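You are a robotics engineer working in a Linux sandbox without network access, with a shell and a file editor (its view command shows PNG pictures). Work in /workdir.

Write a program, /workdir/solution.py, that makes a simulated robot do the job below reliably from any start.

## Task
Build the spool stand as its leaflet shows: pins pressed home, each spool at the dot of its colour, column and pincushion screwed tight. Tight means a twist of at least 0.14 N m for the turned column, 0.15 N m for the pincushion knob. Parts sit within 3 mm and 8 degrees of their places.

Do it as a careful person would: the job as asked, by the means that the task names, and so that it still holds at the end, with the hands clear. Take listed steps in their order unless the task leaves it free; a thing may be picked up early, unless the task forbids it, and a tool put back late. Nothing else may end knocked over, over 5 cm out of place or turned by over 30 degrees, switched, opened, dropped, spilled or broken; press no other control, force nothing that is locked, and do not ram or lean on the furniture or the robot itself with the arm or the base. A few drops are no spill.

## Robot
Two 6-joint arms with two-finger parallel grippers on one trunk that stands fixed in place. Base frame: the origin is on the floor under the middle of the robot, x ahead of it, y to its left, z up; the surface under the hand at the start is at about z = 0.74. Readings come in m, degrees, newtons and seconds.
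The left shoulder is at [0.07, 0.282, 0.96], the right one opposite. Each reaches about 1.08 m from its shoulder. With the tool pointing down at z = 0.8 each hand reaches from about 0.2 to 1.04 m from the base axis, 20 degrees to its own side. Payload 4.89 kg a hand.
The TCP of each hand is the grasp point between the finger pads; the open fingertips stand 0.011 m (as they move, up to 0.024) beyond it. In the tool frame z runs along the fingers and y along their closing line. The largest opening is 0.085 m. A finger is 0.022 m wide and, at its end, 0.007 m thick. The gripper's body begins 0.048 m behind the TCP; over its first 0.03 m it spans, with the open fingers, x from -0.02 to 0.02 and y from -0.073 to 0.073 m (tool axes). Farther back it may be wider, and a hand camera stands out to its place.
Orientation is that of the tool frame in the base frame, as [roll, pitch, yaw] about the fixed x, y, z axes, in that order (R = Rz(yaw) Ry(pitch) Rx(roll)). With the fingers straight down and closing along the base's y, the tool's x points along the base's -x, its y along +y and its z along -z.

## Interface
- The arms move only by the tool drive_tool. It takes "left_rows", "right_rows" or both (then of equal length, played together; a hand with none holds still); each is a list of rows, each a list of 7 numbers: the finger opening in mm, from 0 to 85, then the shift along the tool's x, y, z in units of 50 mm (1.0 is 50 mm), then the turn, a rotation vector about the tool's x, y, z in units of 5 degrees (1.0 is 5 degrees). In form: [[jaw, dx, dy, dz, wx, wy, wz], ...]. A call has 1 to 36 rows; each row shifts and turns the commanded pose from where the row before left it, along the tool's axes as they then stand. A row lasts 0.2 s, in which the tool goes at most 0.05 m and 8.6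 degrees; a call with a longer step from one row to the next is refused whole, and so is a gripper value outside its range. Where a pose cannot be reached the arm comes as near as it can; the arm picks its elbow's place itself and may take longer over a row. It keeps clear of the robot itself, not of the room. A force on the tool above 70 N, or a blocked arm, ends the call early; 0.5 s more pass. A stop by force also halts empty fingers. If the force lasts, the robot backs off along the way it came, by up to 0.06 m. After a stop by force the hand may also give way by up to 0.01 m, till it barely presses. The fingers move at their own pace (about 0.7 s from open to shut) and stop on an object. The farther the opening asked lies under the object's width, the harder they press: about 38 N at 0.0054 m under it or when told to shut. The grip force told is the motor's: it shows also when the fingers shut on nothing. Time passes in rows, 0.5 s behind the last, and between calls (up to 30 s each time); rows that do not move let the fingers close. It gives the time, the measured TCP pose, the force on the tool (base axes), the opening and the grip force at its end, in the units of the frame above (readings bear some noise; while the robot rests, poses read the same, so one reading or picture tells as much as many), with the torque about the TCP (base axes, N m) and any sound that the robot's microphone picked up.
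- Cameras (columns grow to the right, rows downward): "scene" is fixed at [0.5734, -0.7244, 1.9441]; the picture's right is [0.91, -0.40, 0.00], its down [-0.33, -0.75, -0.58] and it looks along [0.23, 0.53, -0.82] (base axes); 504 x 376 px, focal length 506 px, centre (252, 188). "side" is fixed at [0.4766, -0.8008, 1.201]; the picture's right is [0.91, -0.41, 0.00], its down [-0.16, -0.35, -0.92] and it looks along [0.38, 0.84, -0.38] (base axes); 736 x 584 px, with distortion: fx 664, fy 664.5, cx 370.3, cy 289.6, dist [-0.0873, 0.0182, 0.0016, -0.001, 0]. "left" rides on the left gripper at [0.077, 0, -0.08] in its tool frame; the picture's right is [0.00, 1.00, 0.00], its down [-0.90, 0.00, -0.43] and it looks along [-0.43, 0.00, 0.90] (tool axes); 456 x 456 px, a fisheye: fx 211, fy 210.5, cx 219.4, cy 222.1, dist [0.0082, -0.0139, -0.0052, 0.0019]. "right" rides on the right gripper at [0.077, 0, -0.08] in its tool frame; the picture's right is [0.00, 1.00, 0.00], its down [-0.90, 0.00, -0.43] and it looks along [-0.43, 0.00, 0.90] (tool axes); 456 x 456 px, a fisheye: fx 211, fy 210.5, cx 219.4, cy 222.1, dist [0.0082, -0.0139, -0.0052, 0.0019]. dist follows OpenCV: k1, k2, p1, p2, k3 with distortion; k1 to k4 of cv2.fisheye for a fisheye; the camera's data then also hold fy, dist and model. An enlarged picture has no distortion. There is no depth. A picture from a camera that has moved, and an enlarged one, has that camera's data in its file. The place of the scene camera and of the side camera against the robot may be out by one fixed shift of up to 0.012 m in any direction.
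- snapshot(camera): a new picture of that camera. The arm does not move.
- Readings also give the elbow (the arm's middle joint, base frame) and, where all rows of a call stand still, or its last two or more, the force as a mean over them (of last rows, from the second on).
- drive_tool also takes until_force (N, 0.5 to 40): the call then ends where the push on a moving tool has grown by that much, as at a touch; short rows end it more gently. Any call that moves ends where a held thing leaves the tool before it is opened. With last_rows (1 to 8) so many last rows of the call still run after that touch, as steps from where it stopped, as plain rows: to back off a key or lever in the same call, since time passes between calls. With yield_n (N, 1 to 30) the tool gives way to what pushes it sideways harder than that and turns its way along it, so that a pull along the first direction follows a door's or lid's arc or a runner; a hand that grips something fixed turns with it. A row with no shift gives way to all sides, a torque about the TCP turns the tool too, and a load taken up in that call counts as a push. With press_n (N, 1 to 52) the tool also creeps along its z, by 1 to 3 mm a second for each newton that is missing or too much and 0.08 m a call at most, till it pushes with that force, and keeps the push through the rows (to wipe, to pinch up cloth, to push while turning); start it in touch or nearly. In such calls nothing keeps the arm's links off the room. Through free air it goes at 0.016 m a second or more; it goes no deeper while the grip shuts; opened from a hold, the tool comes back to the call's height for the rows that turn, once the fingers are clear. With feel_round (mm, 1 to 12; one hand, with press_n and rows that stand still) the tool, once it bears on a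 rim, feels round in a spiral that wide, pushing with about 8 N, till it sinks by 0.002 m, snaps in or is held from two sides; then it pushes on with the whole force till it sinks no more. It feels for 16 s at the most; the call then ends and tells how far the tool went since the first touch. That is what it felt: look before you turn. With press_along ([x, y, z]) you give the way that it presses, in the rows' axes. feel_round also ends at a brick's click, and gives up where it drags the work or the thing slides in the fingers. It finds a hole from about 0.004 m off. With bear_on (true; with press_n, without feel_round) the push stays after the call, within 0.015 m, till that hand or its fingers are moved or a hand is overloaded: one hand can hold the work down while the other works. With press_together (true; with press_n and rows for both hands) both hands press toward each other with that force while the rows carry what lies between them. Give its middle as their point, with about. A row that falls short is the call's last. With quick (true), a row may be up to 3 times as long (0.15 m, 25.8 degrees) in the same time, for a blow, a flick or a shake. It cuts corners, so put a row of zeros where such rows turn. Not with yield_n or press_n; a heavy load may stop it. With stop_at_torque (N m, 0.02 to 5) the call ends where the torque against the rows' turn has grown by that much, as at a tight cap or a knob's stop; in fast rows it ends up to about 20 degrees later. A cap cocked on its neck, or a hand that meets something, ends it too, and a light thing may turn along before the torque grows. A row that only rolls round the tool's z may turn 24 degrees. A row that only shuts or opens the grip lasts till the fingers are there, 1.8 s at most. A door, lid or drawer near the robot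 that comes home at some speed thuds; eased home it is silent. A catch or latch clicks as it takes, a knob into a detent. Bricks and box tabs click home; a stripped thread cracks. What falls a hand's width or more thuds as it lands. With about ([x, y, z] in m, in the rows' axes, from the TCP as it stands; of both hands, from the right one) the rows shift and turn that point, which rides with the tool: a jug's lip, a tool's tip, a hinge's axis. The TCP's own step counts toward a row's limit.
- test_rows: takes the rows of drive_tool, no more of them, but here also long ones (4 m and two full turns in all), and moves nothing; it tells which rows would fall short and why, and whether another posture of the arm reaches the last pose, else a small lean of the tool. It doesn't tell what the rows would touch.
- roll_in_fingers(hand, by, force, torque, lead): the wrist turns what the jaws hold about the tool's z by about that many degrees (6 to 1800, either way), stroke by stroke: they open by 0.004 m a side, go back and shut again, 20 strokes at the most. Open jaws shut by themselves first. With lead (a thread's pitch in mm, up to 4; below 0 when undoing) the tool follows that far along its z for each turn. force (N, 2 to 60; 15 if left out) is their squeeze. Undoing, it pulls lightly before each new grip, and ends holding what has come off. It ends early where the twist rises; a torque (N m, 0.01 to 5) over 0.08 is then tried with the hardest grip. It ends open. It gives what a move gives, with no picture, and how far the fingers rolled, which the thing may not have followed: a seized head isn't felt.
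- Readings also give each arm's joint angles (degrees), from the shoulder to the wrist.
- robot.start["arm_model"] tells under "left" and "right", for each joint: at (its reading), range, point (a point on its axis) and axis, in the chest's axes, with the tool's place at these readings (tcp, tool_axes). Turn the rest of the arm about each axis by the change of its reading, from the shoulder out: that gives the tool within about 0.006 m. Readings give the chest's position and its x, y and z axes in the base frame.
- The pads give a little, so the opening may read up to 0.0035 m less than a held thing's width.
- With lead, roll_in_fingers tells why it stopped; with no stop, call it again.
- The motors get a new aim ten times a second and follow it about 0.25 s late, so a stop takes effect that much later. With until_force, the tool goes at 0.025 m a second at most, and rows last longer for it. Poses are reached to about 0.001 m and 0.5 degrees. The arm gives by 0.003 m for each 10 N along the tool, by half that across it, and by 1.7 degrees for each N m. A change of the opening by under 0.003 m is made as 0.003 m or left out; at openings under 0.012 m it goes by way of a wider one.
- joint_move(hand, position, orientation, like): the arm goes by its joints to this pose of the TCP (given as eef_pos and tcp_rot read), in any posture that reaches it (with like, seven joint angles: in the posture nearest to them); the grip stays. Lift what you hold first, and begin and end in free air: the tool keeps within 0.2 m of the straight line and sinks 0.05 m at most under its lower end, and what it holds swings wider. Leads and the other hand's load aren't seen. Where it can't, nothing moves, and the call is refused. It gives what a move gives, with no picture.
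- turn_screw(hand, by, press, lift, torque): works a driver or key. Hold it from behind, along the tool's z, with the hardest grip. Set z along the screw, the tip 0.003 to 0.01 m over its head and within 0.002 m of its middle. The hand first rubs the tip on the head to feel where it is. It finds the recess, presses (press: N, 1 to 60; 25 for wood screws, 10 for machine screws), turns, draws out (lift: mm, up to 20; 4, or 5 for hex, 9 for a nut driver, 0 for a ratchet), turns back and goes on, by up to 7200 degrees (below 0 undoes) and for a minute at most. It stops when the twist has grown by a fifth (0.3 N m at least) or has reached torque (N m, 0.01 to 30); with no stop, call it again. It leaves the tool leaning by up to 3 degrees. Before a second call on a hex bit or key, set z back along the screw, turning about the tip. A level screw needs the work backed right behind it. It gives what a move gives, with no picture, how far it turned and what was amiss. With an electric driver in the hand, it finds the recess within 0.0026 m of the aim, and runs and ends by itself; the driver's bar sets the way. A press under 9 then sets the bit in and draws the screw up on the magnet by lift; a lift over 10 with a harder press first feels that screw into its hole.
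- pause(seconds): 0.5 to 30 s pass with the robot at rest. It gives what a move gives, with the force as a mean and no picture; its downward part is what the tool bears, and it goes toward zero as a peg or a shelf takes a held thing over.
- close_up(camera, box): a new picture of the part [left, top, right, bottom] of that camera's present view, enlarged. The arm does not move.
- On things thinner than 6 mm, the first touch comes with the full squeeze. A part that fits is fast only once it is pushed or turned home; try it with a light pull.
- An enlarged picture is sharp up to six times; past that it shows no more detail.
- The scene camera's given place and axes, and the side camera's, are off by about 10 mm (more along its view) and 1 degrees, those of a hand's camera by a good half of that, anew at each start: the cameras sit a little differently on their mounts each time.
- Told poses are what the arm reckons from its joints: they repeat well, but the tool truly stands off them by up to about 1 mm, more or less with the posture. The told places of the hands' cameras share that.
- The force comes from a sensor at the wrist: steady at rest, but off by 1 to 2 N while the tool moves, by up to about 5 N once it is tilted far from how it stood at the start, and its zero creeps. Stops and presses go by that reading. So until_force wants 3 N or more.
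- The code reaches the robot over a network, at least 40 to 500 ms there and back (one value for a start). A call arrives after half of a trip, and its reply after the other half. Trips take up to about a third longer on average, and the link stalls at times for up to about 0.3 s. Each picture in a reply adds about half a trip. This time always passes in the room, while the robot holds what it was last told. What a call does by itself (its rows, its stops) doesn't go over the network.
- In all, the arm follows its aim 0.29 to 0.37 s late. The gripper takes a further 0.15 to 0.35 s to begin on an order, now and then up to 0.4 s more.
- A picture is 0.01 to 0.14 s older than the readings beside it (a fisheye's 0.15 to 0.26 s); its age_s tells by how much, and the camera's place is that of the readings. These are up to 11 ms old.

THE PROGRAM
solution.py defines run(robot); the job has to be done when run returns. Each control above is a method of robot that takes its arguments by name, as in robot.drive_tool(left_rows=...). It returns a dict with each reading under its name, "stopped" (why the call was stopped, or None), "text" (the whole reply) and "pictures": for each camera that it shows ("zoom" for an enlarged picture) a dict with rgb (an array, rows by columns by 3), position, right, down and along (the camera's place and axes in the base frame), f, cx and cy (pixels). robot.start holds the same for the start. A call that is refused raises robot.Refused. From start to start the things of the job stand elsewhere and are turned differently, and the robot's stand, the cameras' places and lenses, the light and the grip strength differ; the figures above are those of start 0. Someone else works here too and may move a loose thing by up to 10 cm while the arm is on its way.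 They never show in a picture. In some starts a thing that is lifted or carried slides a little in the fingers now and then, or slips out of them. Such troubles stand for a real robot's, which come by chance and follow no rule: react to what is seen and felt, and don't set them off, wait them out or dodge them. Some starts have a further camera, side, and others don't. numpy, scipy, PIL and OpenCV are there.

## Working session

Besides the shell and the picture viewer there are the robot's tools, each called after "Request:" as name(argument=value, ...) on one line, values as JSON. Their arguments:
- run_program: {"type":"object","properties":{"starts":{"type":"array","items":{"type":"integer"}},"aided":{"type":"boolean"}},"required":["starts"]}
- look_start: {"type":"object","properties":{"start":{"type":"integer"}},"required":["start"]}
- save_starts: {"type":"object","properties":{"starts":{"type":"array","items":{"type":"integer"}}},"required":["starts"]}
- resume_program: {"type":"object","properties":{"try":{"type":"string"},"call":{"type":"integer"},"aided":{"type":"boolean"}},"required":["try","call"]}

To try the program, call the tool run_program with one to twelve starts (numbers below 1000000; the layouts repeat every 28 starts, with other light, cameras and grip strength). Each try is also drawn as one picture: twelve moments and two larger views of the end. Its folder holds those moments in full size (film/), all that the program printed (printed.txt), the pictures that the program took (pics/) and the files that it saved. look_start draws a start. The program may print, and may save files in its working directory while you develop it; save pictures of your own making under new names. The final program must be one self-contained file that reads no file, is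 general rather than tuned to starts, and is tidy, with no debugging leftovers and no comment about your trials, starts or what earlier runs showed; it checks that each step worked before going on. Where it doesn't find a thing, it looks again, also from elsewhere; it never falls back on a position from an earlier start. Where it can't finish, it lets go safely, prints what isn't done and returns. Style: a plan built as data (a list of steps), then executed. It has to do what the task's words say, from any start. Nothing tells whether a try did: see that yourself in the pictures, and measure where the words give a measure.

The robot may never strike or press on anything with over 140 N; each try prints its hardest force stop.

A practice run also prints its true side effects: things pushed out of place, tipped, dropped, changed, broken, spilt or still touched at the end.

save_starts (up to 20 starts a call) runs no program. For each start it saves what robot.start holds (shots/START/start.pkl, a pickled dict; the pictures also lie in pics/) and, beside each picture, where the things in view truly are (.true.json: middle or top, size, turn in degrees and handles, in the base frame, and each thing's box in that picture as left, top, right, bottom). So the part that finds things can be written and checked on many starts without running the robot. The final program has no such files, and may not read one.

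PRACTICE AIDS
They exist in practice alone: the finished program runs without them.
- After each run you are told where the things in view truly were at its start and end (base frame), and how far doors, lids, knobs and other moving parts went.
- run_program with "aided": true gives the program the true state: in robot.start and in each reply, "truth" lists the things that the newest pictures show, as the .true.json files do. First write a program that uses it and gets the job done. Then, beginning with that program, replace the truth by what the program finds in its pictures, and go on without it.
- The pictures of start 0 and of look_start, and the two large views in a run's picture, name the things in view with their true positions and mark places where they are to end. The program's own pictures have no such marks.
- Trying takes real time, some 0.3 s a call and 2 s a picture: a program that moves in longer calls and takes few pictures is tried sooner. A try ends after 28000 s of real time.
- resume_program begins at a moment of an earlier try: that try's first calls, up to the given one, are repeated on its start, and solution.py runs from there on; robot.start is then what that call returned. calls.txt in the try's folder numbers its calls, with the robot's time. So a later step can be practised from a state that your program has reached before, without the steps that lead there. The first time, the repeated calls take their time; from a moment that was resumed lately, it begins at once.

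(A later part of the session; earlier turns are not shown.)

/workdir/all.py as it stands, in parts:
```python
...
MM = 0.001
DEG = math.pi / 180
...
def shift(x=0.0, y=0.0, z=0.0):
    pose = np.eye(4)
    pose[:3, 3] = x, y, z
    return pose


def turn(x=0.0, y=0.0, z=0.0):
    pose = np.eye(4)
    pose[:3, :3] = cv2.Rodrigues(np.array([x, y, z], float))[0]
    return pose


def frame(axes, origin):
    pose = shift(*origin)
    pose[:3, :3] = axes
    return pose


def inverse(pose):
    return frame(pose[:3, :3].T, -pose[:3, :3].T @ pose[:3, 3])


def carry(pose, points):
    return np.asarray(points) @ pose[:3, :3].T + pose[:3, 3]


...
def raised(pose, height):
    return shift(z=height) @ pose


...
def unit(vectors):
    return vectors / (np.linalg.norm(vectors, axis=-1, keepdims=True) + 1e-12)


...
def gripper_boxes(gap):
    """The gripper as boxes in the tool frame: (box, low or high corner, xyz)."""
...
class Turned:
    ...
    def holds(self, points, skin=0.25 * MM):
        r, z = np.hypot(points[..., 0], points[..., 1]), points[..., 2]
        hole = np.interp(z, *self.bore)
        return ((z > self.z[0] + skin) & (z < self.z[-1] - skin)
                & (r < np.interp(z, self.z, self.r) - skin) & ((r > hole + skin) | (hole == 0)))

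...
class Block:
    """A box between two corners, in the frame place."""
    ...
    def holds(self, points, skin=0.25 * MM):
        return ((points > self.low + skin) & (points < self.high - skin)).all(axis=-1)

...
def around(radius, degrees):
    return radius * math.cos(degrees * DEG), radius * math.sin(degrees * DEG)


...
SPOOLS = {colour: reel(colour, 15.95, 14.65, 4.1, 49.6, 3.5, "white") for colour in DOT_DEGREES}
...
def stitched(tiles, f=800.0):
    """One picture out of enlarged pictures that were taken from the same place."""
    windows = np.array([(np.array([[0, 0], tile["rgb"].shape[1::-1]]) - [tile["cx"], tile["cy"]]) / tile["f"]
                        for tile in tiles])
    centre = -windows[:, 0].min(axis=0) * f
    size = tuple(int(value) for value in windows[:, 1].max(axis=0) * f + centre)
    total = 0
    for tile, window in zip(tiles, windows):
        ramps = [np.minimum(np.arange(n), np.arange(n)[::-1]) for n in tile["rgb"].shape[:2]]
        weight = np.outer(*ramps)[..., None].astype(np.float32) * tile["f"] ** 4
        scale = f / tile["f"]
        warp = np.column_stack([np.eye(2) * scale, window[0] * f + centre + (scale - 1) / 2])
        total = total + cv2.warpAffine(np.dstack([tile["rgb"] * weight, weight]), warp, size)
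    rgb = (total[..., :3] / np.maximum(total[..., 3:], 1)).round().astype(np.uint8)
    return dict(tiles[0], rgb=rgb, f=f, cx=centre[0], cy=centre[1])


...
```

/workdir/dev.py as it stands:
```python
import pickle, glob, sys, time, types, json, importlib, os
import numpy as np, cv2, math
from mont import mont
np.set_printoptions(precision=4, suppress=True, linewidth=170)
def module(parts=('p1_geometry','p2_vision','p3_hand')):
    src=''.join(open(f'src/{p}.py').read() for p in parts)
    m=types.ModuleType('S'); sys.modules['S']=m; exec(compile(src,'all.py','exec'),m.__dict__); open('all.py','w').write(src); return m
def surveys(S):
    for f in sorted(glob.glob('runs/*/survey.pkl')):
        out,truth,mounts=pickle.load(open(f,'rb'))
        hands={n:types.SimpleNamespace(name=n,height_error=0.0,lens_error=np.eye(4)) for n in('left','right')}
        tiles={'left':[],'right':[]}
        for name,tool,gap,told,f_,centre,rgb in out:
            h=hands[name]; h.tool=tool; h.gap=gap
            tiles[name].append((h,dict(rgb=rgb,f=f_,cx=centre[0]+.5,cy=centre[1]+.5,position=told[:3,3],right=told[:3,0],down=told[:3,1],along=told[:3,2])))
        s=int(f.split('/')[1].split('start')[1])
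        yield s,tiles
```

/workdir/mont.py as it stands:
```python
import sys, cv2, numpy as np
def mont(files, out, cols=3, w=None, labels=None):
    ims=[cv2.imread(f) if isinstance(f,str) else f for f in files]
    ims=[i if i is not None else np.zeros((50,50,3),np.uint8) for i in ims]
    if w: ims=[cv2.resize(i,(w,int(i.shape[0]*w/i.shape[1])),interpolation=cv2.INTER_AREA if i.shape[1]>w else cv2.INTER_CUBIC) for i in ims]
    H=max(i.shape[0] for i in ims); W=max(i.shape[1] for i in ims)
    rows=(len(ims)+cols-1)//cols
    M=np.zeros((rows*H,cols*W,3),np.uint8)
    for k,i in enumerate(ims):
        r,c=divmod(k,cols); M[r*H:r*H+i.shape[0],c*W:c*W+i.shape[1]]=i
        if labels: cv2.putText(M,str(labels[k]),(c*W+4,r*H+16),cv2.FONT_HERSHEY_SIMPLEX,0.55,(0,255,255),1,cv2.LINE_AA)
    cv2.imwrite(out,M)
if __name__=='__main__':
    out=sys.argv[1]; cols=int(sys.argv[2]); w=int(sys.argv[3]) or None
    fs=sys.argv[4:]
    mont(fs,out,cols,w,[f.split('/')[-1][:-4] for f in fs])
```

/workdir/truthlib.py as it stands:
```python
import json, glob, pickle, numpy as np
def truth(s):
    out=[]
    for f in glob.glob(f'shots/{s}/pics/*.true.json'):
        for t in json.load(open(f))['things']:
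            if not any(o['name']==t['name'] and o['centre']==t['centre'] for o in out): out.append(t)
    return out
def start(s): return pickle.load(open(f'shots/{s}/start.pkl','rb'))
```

View /workdir/tmp/a.png

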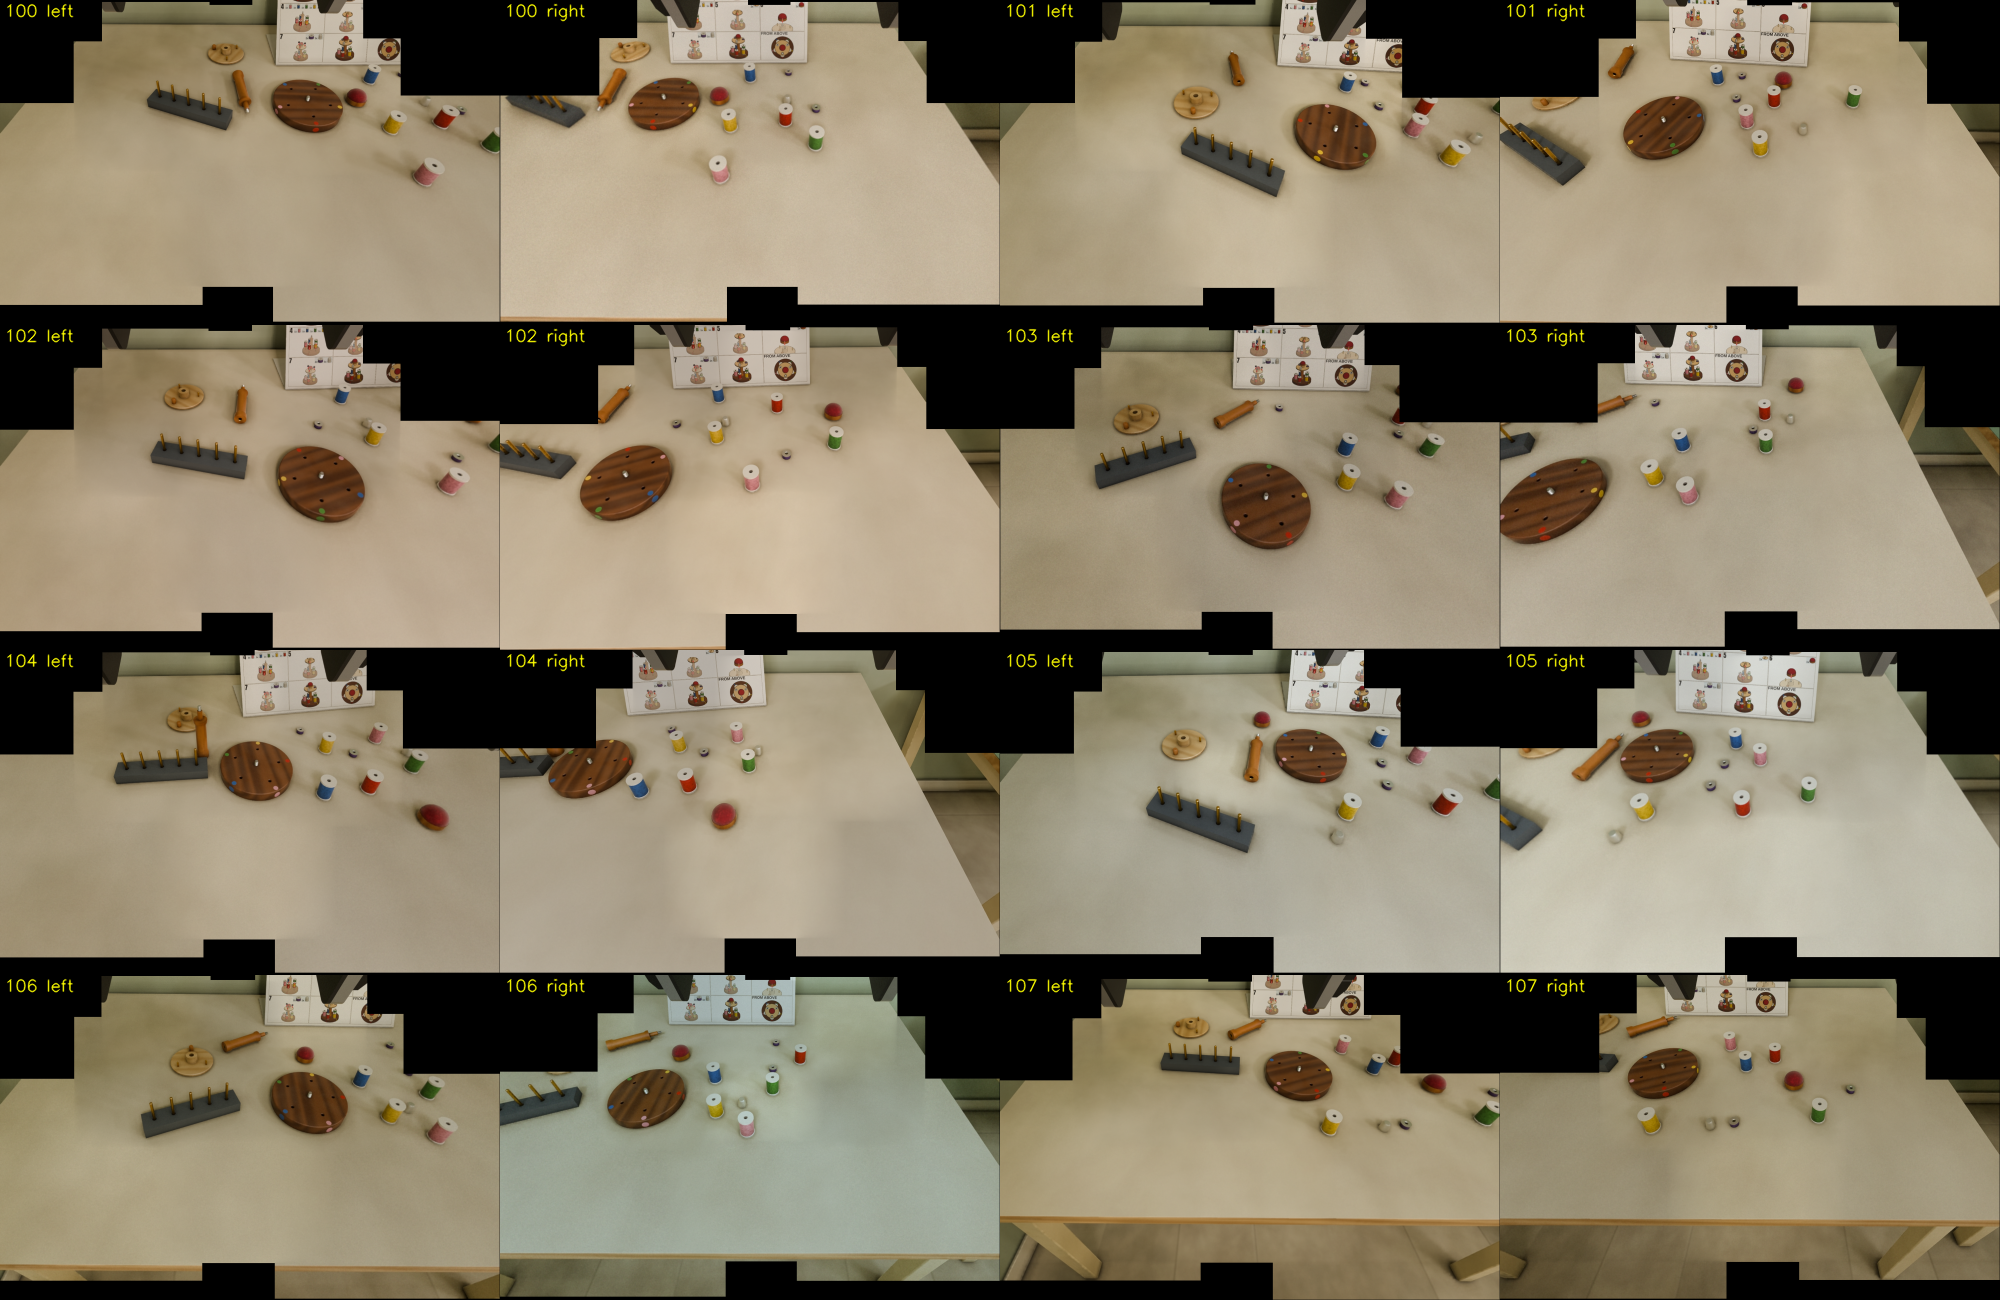

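```bash
cd /workdir && cat > src/p2_vision.py <<'EOF'


# ---------------------------------------------------------------- pictures

# Each colour against the table's: its share of red and of blue, and the logarithm of its brightness.
COLOURS = {}
DIRECTIONS = 8
RAY_SHARES = np.linspace(0.02, 1, 40) ** 1.6


def camera_pose(picture):
    axes = np.column_stack([picture["right"], picture["down"], picture["along"]])
    return frame(Rotation.from_matrix(axes).as_matrix(), picture["position"])


def stitched(tiles, f=800.0):
    """One picture out of enlarged pictures that were taken from the same place."""
    windows = np.array([(np.array([[0, 0], tile["rgb"].shape[1::-1]]) - [tile["cx"], tile["cy"]]) / tile["f"]
                        for tile in tiles])
    centre = -windows[:, 0].min(axis=0) * f
    size = tuple(int(value) for value in windows[:, 1].max(axis=0) * f + centre)
    total = 0
    for tile, window in zip(tiles, windows):
        ramps = [np.minimum(np.arange(n), np.arange(n)[::-1]) for n in tile["rgb"].shape[:2]]
        weight = np.outer(*ramps)[..., None].astype(np.float32)
        scale = f / tile["f"]
        warp = np.column_stack([np.eye(2) * scale, window[0] * f + centre + (scale - 1) / 2])
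        total = total + cv2.warpAffine(np.dstack([tile["rgb"] * weight, weight]), warp, size)
    rgb = (total[..., :3] / np.maximum(total[..., 3:], 0.01)).round().astype(np.uint8)
    return dict(tiles[0], rgb=rgb, f=f, cx=centre[0], cy=centre[1])


def bodies_of(shape, pose):
    return [(solid, pose @ solid.place) for solid in shape.solids]


class View:
    """An enlarged picture of a hand camera, with the fingers as they stood in it."""

    def __init__(self, picture, hand):
        self.hand, self.rgb, self.f = hand, picture["rgb"].astype(np.float32), picture["f"]
        self.centre = np.array([picture["cx"], picture["cy"]]) - 0.5
        self.size = np.array(self.rgb.shape[1::-1])
        self.told = camera_pose(picture)
        self.fingers = [(Block(low / MM - 1, high / MM + 1), hand.tool) for low, high in gripper_boxes(hand.gap)[:9]]
        self.filled = cv2.erode((self.rgb.sum(axis=2) > 0).astype(np.uint8), np.ones((9, 9))) > 0
        self.smooth = cv2.GaussianBlur(self.rgb, (0, 0), 1.0)
        self.maps = {}

    @property
    def pose(self):
        return raised(self.told, self.hand.height_error) @ self.hand.lens_error

    def project(self, points, pose=None):
        local = carry(inverse(self.pose if pose is None else pose), points)
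        return local[..., :2] / np.maximum(local[..., 2:], MM) * self.f + self.centre

    def on_level(self, pixel, height):
        """Where the ray through a pixel comes to this height."""
        pose = self.pose
        ray = pose[:3, :3] @ np.append((pixel - self.centre) / self.f, 1)
        return pose[:3, 3] + ray * (height - pose[2, 3]) / ray[2]

    def pixel_size(self, point):
        return carry(inverse(self.pose), point)[2] / self.f

    def within(self, points):
        pixels = self.project(points)
        inside = ((pixels > 3) & (pixels < self.size - 4)).all(axis=1)
        inside[inside] = self.filled[tuple(pixels[inside].astype(int).T[::-1])]
        return inside

    def unhidden(self, points, bodies):
        """Which of the points lie behind none of the bodies."""
        rays = unit(self.pose[:3, 3] - points)
        seen = np.ones(len(points), bool)
        for solid, pose in bodies:
            offsets = carry(pose, solid.middle) - points
            along = (offsets * rays).sum(axis=1)
            half = np.sqrt(np.maximum(solid.radius ** 2 - (offsets ** 2).sum(axis=1) + along ** 2, 0))
            near = seen & (half > 0) & (along + half > 0)
            if near.any():
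                first = np.maximum(along - half, 0)[near, None]
                steps = first + ((along + half)[near, None] - first) * RAY_SHARES
                samples = points[near, None] + rays[near, None] * steps[..., None]
                seen[near] = ~solid.holds(carry(inverse(pose), samples)).any(axis=1)
        return seen

    def outline(self, bodies):
        """Points on the bodies' own visible edges, with the edges' normals in the picture."""
        edges = [(pose, *solid.edges(carry(inverse(pose), self.pose[:3, 3]))) for solid, pose in bodies]
        points = np.concatenate([carry(pose, points) for pose, points, _ in edges])
        tangents = np.concatenate([tangents @ pose[:3, :3].T for pose, _, tangents in edges])
        seen = self.unhidden(points, bodies)
        points, tangents = points[seen], tangents[seen]
        along = unit(self.project(points + 0.1 * MM * tangents) - self.project(points))
        return points, along[:, ::-1] * [-1, 1]

    def painted(self, shape, pose):
        """For each colour of the shape, the points of it that face the camera."""
        patches = {}
        for colour, (points, normals) in shape.paint.items():
            points = carry(pose, points)
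            points = points[((normals @ pose[:3, :3].T) * unit(self.pose[:3, 3] - points)).sum(axis=1) > 0.3]
            points = points[::len(points) // 60 + 1]
            points = points[self.unhidden(points, bodies_of(shape, pose))]
            if len(points) > 3:
                patches[colour] = points
        return patches

    def nearest_edges(self, pixels, normals, reach):
        """How far along each normal the nearest clear edge lies, and its contrast to a pixel."""
        steps = np.arange(-reach, reach + 0.01, 0.25)
        profiles = 0
        for aside in (-2, 0, 2):
            places = (pixels + aside * normals[:, ::-1] * [1, -1])[:, None] + normals[:, None] * steps[:, None]
            profiles = profiles + cv2.remap(self.smooth, places.astype(np.float32), None, cv2.INTER_CUBIC) / 3
        slopes = cv2.GaussianBlur(np.linalg.norm(np.gradient(profiles, 0.25, axis=1), axis=2), (7, 1), 1.5)
        peaks = np.zeros_like(slopes)
        peaks[:, 1:-1] = slopes[:, 1:-1] * ((slopes[:, 1:-1] >= slopes[:, 2:]) & (slopes[:, 1:-1] > slopes[:, :-2]))
        best = np.argmax(np.sqrt(peaks) * np.exp(-0.5 * (steps / (0.6 * reach)) ** 2), axis=1)
        return steps[best], peaks[np.arange(len(best)), best]

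    def shrunk(self, scale):
        return cv2.resize(self.rgb, None, fx=1 / scale, fy=1 / scale, interpolation=cv2.INTER_AREA)

    def edge_maps(self, scale):
        """For each direction, how much of an edge runs across it at each pixel."""
        if scale not in self.maps:
            light = cv2.GaussianBlur(np.log(self.shrunk(scale) + 25), (0, 0), 0.9)
            dx, dy = cv2.Sobel(light, -1, 1, 0) / 8, cv2.Sobel(light, -1, 0, 1) / 8
            xx, xy, yy = (dx * dx).mean(axis=2), (dx * dy).mean(axis=2), (dy * dy).mean(axis=2)
            energy = xx + yy + 1e-9
            self.maps[scale] = np.array([
                cv2.blur(energy / (energy + 0.012 ** 2) * ((c * c * xx + 2 * c * s * xy + s * s * yy) / energy) ** 4,
                         (2, 2))
                for c, s in (around(1, 180 * k / DIRECTIONS) for k in range(DIRECTIONS))])
        return self.maps[scale]


def refine(view, bodies, others, pivot, spread, reach=6.0):
    """Fits bodies that move as one to the edges of a view.

    spread tells how far they may shift along and turn about the pivot's axes. Returns the motion
    and the share of their outline that then lies on an edge.
    """
    def motion(change):
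        return pivot @ shift(*(change * spread)[:3]) @ turn(*(change * spread)[3:]) @ inverse(pivot)

    change, share = np.zeros(6), 0.0
    noise = max(0.5, 0.12 * MM / view.pixel_size(pivot[:3, 3]))
    for span in np.geomspace(reach, 2.0 + noise, 6).tolist() + [2.0 + noise] * 2:
        moved = motion(change)
        points, normals = view.outline([(solid, moved @ pose) for solid, pose in bodies])
        seen = view.within(points) & view.unhidden(points, others + view.fingers)
        if seen.sum() < max(12, 0.12 * len(seen)):
            return np.eye(4), 0.0
        points, normals, pixels = points[seen], normals[seen], view.project(points[seen])
        offsets, contrast = view.nearest_edges(pixels, normals, span)
        slopes = np.column_stack([
            ((view.project(carry(motion(change + nudge) @ inverse(moved), points)) - pixels) * normals).sum(axis=1)
            for nudge in 0.01 * np.eye(6)]) / 0.01
        step = np.zeros(6)
        for _ in range(5):
            weights = contrast / (contrast + 4) / (1 + ((offsets - slopes @ step) / (span / 3)) ** 2)
            weighted = slopes.T * weights * 40 / len(weights) / noise ** 2
            step = np.linalg.solve(weighted @ slopes + np.eye(6), weighted @ offsets - change)
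        change = change + step
        share = float(np.mean((np.abs(offsets) < 2 * noise) & (contrast > 1.2)))
    return motion(change), share
EOF
cat > t_col.py <<'EOF'
from dev import *
import truthlib
S=module(); MM=S.MM; DEG=S.DEG
def true_things(s):
    out=[]; pins=[]
    for t in truthlib.truth(s%28):
        n=t['name']; c=np.array(t['centre']); yaw=t['yaw']*DEG
        P=S.shift(c[0],c[1],0.74)
        if 'base' in n: out.append(('base',S.BASE,P@S.turn(z=yaw-math.pi/2)))
        elif 'deck' in n: out.append(('deck',S.DECK,P@S.turn(z=yaw-math.pi/2)))
        elif 'quilting' in n: out.append((n.split()[0],S.SPOOLS[n.split()[0]],P))
        elif 'thimble' in n: out.append(('thimble',S.THIMBLE,P))
        elif 'bobbin' in n: out.append(('bobbin',S.BOBBIN,P))
        elif 'knob' in n: out.append(('knob',S.KNOB,P))
        elif 'column' in n: out.append(('column',S.COLUMN,P if t['tilt']<45 else S.shift(c[0],c[1],0.7556)@S.turn(z=yaw)@S.turn(y=math.pi/2)@S.shift(z=-0.076)))
        elif 'pin' in n: pins.append(c); py=yaw
    pins=sorted(pins,key=lambda c:-c[1]); R=S.shift(pins[2][0],pins[2][1],0.74)@S.turn(z=py)
    out.append(('rack',S.RACK,R))
    for k in range(-2,3): out.append(('pin',S.PIN,R@S.shift(0,0.04*k,0.006)))
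    return out
def overlay(v,things,k=1):
    im=cv2.resize(v.rgb.astype(np.uint8)[:,:,::-1],None,fx=k,fy=k,interpolation=cv2.INTER_CUBIC)
    allb=[b for n,sh,P in things for b in S.bodies_of(sh,P)]
    for n,sh,P in things:
        p,_=v.outline(S.bodies_of(sh,P)); p=p[v.unhidden(p,allb+v.fingers)]
        for q in v.project(p):
            x,y=np.round((q+.5)*k-.5).astype(int)
            if 0<=y<im.shape[0] and 0<=x<im.shape[1]: im[y,x]=(255,255,0)
    return im
def calibrate_on_truth(v,things):
    b=[x for n,sh,P in things if n not in('rack',) for x in S.bodies_of(sh,P)]
    for reach in (20,10,5):
        D,q=S.refine(v,b,[],v.pose,np.array([4*MM]*3+[.5*DEG]*3),reach)
        v.hand.lens_error=S.inverse(v.told)@S.inverse(D)@v.pose
    return q
if __name__=='__main__':
    stats={}; ims=[]; lens={}
    for s,t in surveys(S):
        things=true_things(s)
        for n in t:
            v=S.View(S.stitched([x[1] for x in t[n]]),t[n][0][0]); t0=time.time()
            q=calibrate_on_truth(v,things); lens[s,n]=v.hand.lens_error
            g=S.carry(S.shift(),np.stack(np.meshgrid(np.linspace(.58,1.0,30),np.linspace(-.4,.4,30),[.74]),-1).reshape(-1,3)); g=g[v.within(g)]
            table=np.median(v.smooth[tuple(v.project(g).astype(int).T[::-1])],0)
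            print(s,n,round(q,2),v.hand.lens_error[:3,3]*1000,table,round(time.time()-t0,1))
            allb=[b for _,sh,P in things for b in S.bodies_of(sh,P)]
            for name,sh,P in things:
                for c,p in v.painted(sh,P).items():
                    p=p[v.within(p)&v.unhidden(p,allb)]
                    if len(p)<4: continue
                    rel=v.smooth[tuple(v.project(p).round().astype(int).T[::-1])]/table
                    f=np.c_[rel[:,0]/rel.sum(1),rel[:,2]/rel.sum(1),np.log(rel.mean(1))]
                    stats.setdefault((c,name if name not in S.SPOOLS else 'spool'),[]).append((np.median(f,0),np.percentile(f,84,0)-np.percentile(f,16,0)))
            if s==101: ims.append(overlay(v,things,2)[::-1,::-1][:900,700:2500].copy())
    for k,a in sorted(stats.items()):
        m=np.array([x[0] for x in a]); w=np.array([x[1] for x in a])/2
        print(k,len(a),np.median(m,0).round(3),'between',m.std(0).round(3),'within',np.median(w,0).round(3))
    pickle.dump(lens,open('tmp/lens.pkl','wb'))
    mont(ims,'tmp/a.png',1)
EOF
python3 t_col.py
```

```text
all.py:488: RuntimeWarning: divide by zero encountered in scalar divide
  noise = max(0.5, 0.12 * MM / view.pixel_size(pivot[:3, 3]))
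numpy/_core/function_base.py:162: RuntimeWarning: invalid value encountered in multiply
  y *= step
Traceback (most recent call last):
  File "/workdir/t_col.py", line 42, in <module>
    q=calibrate_on_truth(v,things); lens[s,n]=v.hand.lens_error
  File "/workdir/t_col.py", line 33, in calibrate_on_truth
    D,q=S.refine(v,b,[],v.pose,np.array([4*MM]*3+[.5*DEG]*3),reach)
        ~~~~~~~~^^^^^^^^^^^^^^^^^^^^^^^^^^^^^^^^^^^^^^^^^^^^^^^^^^^
  File "all.py", line 496, in refine
    offsets, contrast = view.nearest_edges(pixels, normals, span)
                        ~~~~~~~~~~~~~~~~~~^^^^^^^^^^^^^^^^^^^^^^^
  File "all.py", line 450, in nearest_edges
    steps = np.arange(-reach, reach + 0.01, 0.25)
ValueError: Maximum allowed size exceeded
```

View /workdir/tmp/a.png

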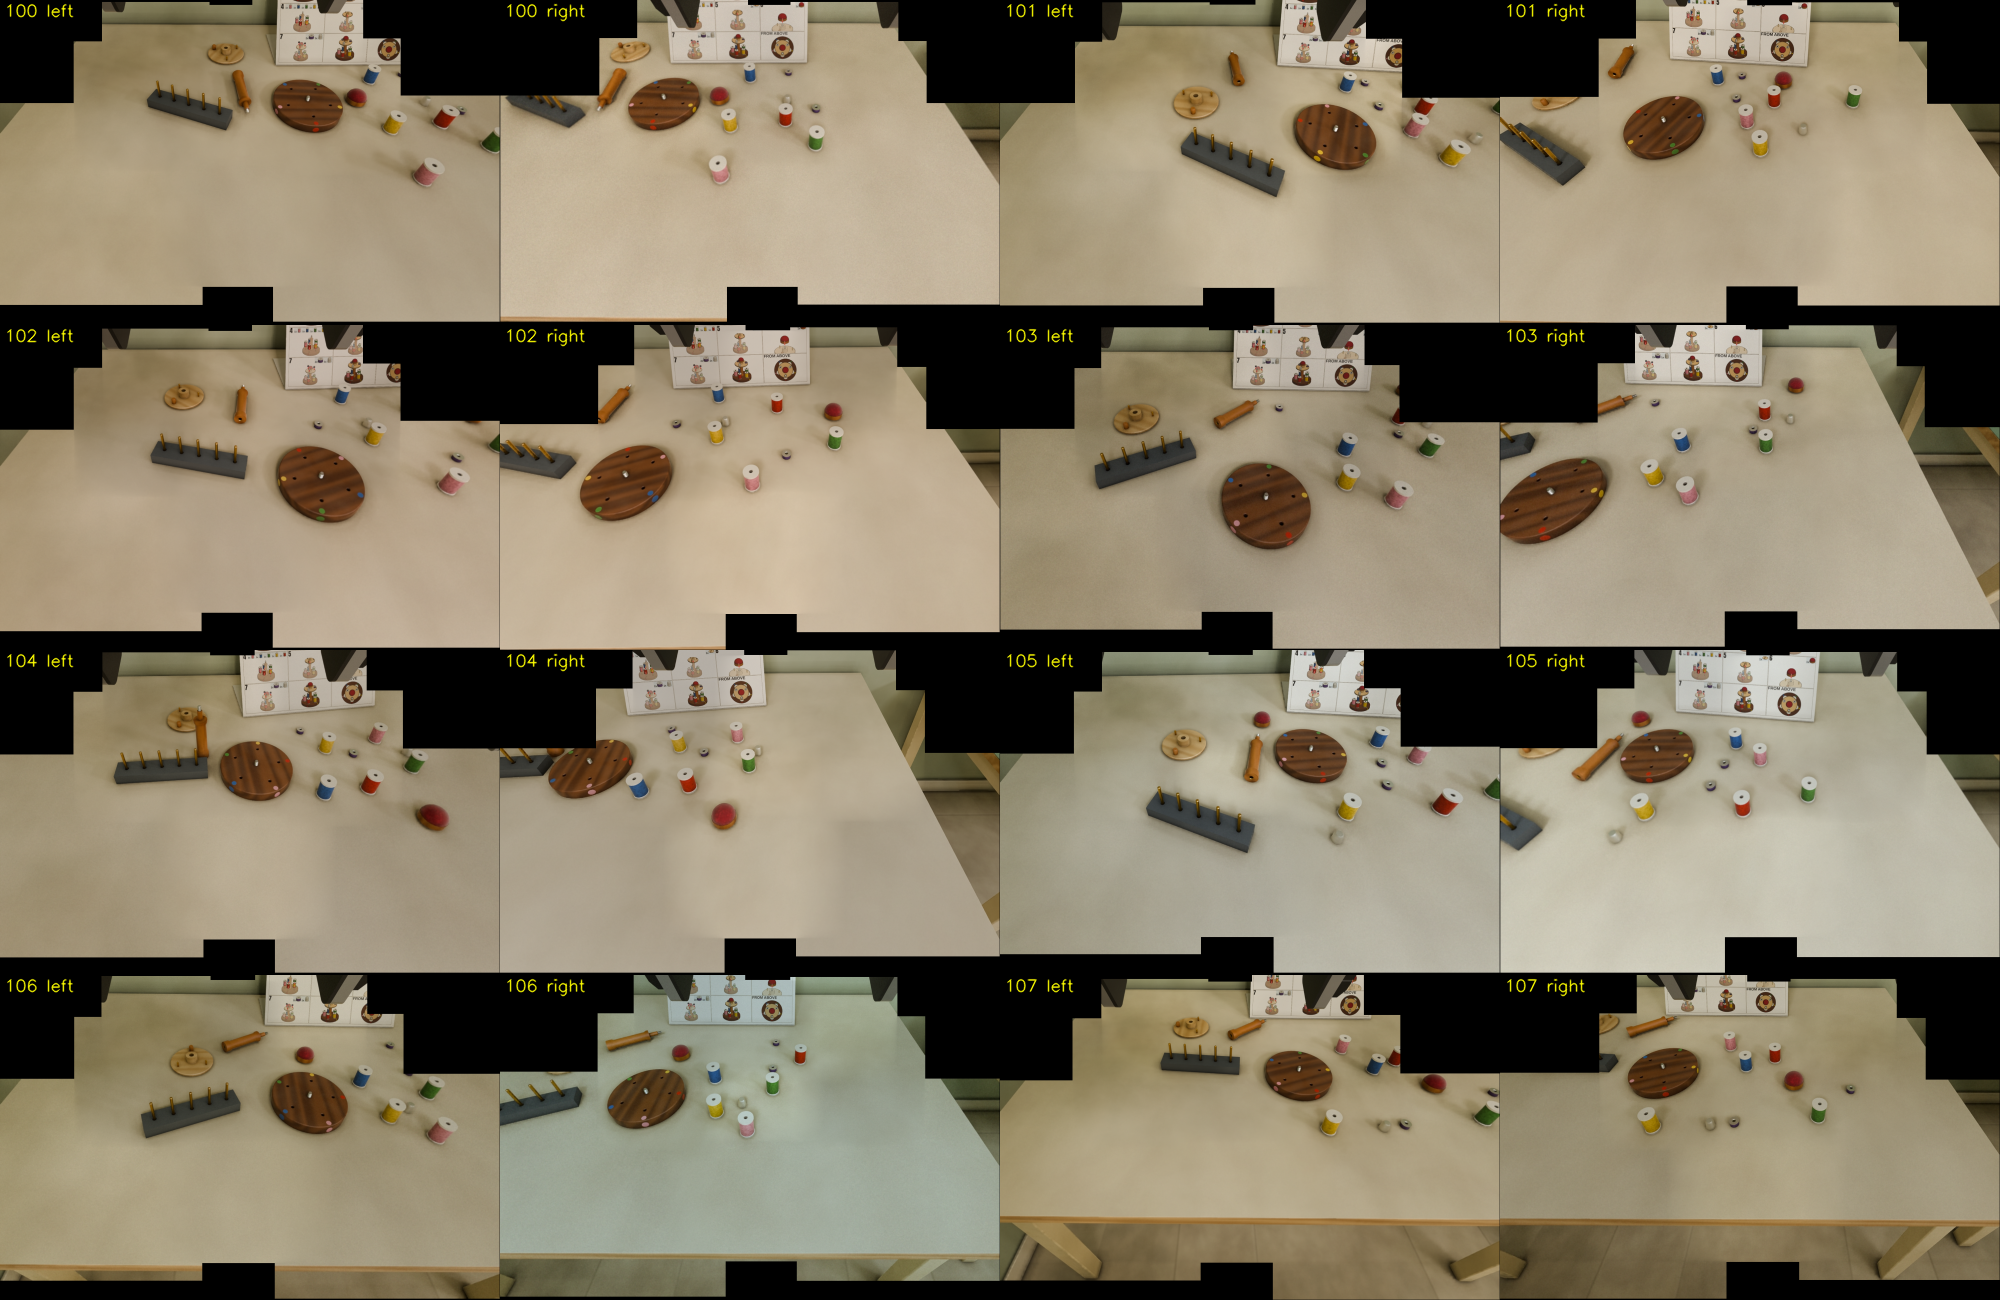

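```bash
cd /workdir && sed -i 's/view.pixel_size(pivot\[:3, 3\])/view.pixel_size(bodies[0][1][:3, 3])/' src/p2_vision.py && python3 t_col.py
```

```text
1 left 0.67 [-4.4278  2.4492 -2.5153] [148.2982 132.9574 104.6444] 2.0
1 right 0.66 [ 0.4061 -1.4314 -6.3273] [172.146  151.4328 121.6567] 2.2
100 left 0.69 [ 0.5447 -6.7825 -1.3867] [164.0561 147.4159 117.6252] 2.2
100 right 0.61 [ 3.4159 -0.2916 -7.9339] [184.6044 167.4272 139.2852] 2.3
101 left 0.46 [-0.5513  8.2841  0.0101] [172.155  156.5598 126.2754] 2.1
101 right 0.71 [ 1.1009 -5.4756  3.5988] [172.7226 156.0383 125.6991] 2.1
102 left 0.65 [ 1.6959 -0.2912 -0.0487] [169.5319 149.7443 122.7682] 1.5
102 right 0.64 [ 6.5747 -3.1635 -7.2401] [180.1938 161.5235 132.9592] 1.4
103 left 0.68 [ 0.165  -1.2426  5.6392] [153.2009 139.6855 114.017 ] 2.2
103 right 0.67 [-3.1349 -2.0256  1.6267] [169.5056 157.946  134.0618] 1.8
104 left 0.67 [-1.6119  3.5212  2.7148] [157.9684 144.1961 117.8617] 2.1
104 right 0.72 [-2.5913 -6.0026 -0.5115] [169.9462 158.1567 135.496 ] 2.0
105 left 0.68 [-4.0394 -1.139   8.419 ] [167.3369 160.5391 139.7819] 1.9
105 right 0.63 [-3.6893 -2.2046 -3.3059] [178.2652 172.4622 152.1655] 1.6
106 left 0.67 [-1.7236  2.0122  6.279 ] [151.3033 140.0332 109.6338] 2.0
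106 right 0.66 [-0.1539 -3.4142 -7.9578] [151.805  159.0569 139.798 ] 1.9
107 left 0.67 [ -3.3102   0.6966 -11.0326] [166.1855 151.9005 119.5587] 1.5
107 right 0.7 [ 5.8836 -0.8364  3.2449] [151.0521 139.8382 110.5776] 1.4
108 left 0.66 [ 2.7688 -0.5947 -6.1344] [177.1944 157.5872 125.8952] 1.4
108 right 0.66 [ 0.1633 -5.5053 -6.6689] [182.1159 171.0161 142.0159] 1.6
109 left 0.56 [-7.181  -2.8137 -7.6149] [152.6869 136.9094 108.4076] 1.5
109 right 0.63 [-5.1301 -3.0532 -6.6473] [147.5618 130.856  101.7651] 1.5
110 left 0.73 [ 0.9857 -0.4342  7.7879] [172.4828 160.2    138.0033] 1.9
110 right 0.61 [-5.2036  0.1158 -4.6973] [170.9174 160.1275 138.5474] 1.9
111 left 0.73 [-2.8934  0.5436  4.3659] [172.5527 156.903  132.8889] 2.1
111 right 0.71 [ 0.668   0.8384 -6.8841] [168.7986 155.3309 132.2526] 2.1
('blue', 'base') 26 [ 0.181  0.52  -0.518] between [0.015 0.018 0.061] within [0.05  0.05  0.076]
('blue', 'spool') 26 [ 0.164  0.535 -0.78 ] between [0.014 0.016 0.134] within [0.038 0.042 0.203]
('brass', 'pin') 110 [ 0.523  0.09  -1.204] between [0.026 0.037 0.253] within [0.059 0.078 0.565]
('cherry', 'column') 25 [ 0.509  0.153 -0.63 ] between [0.033 0.043 0.118] within [0.089 0.094 0.267]
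('cherry', 'deck') 17 [ 0.555  0.085 -0.829] between [0.023 0.03  0.146] within [0.03  0.034 0.204]
('cherry', 'knob') 20 [ 0.556  0.101 -0.992] between [0.016 0.022 0.192] within [0.03  0.034 0.211]
('crimson', 'knob') 18 [ 0.547  0.228 -0.951] between [0.013 0.012 0.076] within [0.1   0.045 0.293]
('green', 'base') 26 [ 0.307  0.211 -0.729] between [0.008 0.011 0.07 ] within [0.028 0.006 0.065]
('green', 'spool') 25 [ 0.307  0.203 -0.975] between [0.013 0.02  0.254] within [0.011 0.03  0.205]
('maple', 'deck') 21 [ 0.425  0.223 -0.332] between [0.012 0.017 0.083] within [0.015 0.018 0.114]
('pink', 'base') 26 [ 0.377  0.336 -0.062] between [0.005 0.004 0.047] within [0.008 0.011 0.108]
('pink', 'spool') 25 [ 0.41   0.317 -0.303] between [0.015 0.013 0.154] within [0.021 0.017 0.164]
('purple', 'bobbin') 49 [ 0.331  0.401 -0.946] between [0.007 0.019 0.152] within [0.012 0.046 0.339]
('red', 'base') 26 [ 0.717  0.061 -0.859] between [0.032 0.025 0.084] within [0.065 0.036 0.019]
('red', 'spool') 22 [ 0.754  0.042 -1.103] between [0.026 0.023 0.204] within [0.108 0.078 0.203]
('slate', 'rack') 26 [ 0.3    0.367 -0.935] between [0.006 0.009 0.106] within [0.007 0.008 0.091]
('walnut', 'base') 26 [ 0.499  0.18  -1.044] between [0.01  0.012 0.08 ] within [0.019 0.02  0.181]
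('white', 'spool') 116 [0.314 0.359 0.156] between [0.003 0.004 0.042] within [0.001 0.001 0.006]
('yellow', 'base') 26 [ 0.452  0.159 -0.21 ] between [0.02  0.033 0.057] within [0.006 0.009 0.092]
('yellow', 'spool') 26 [ 0.521  0.045 -0.527] between [0.025 0.04  0.115] within [0.043 0.068 0.179]
```

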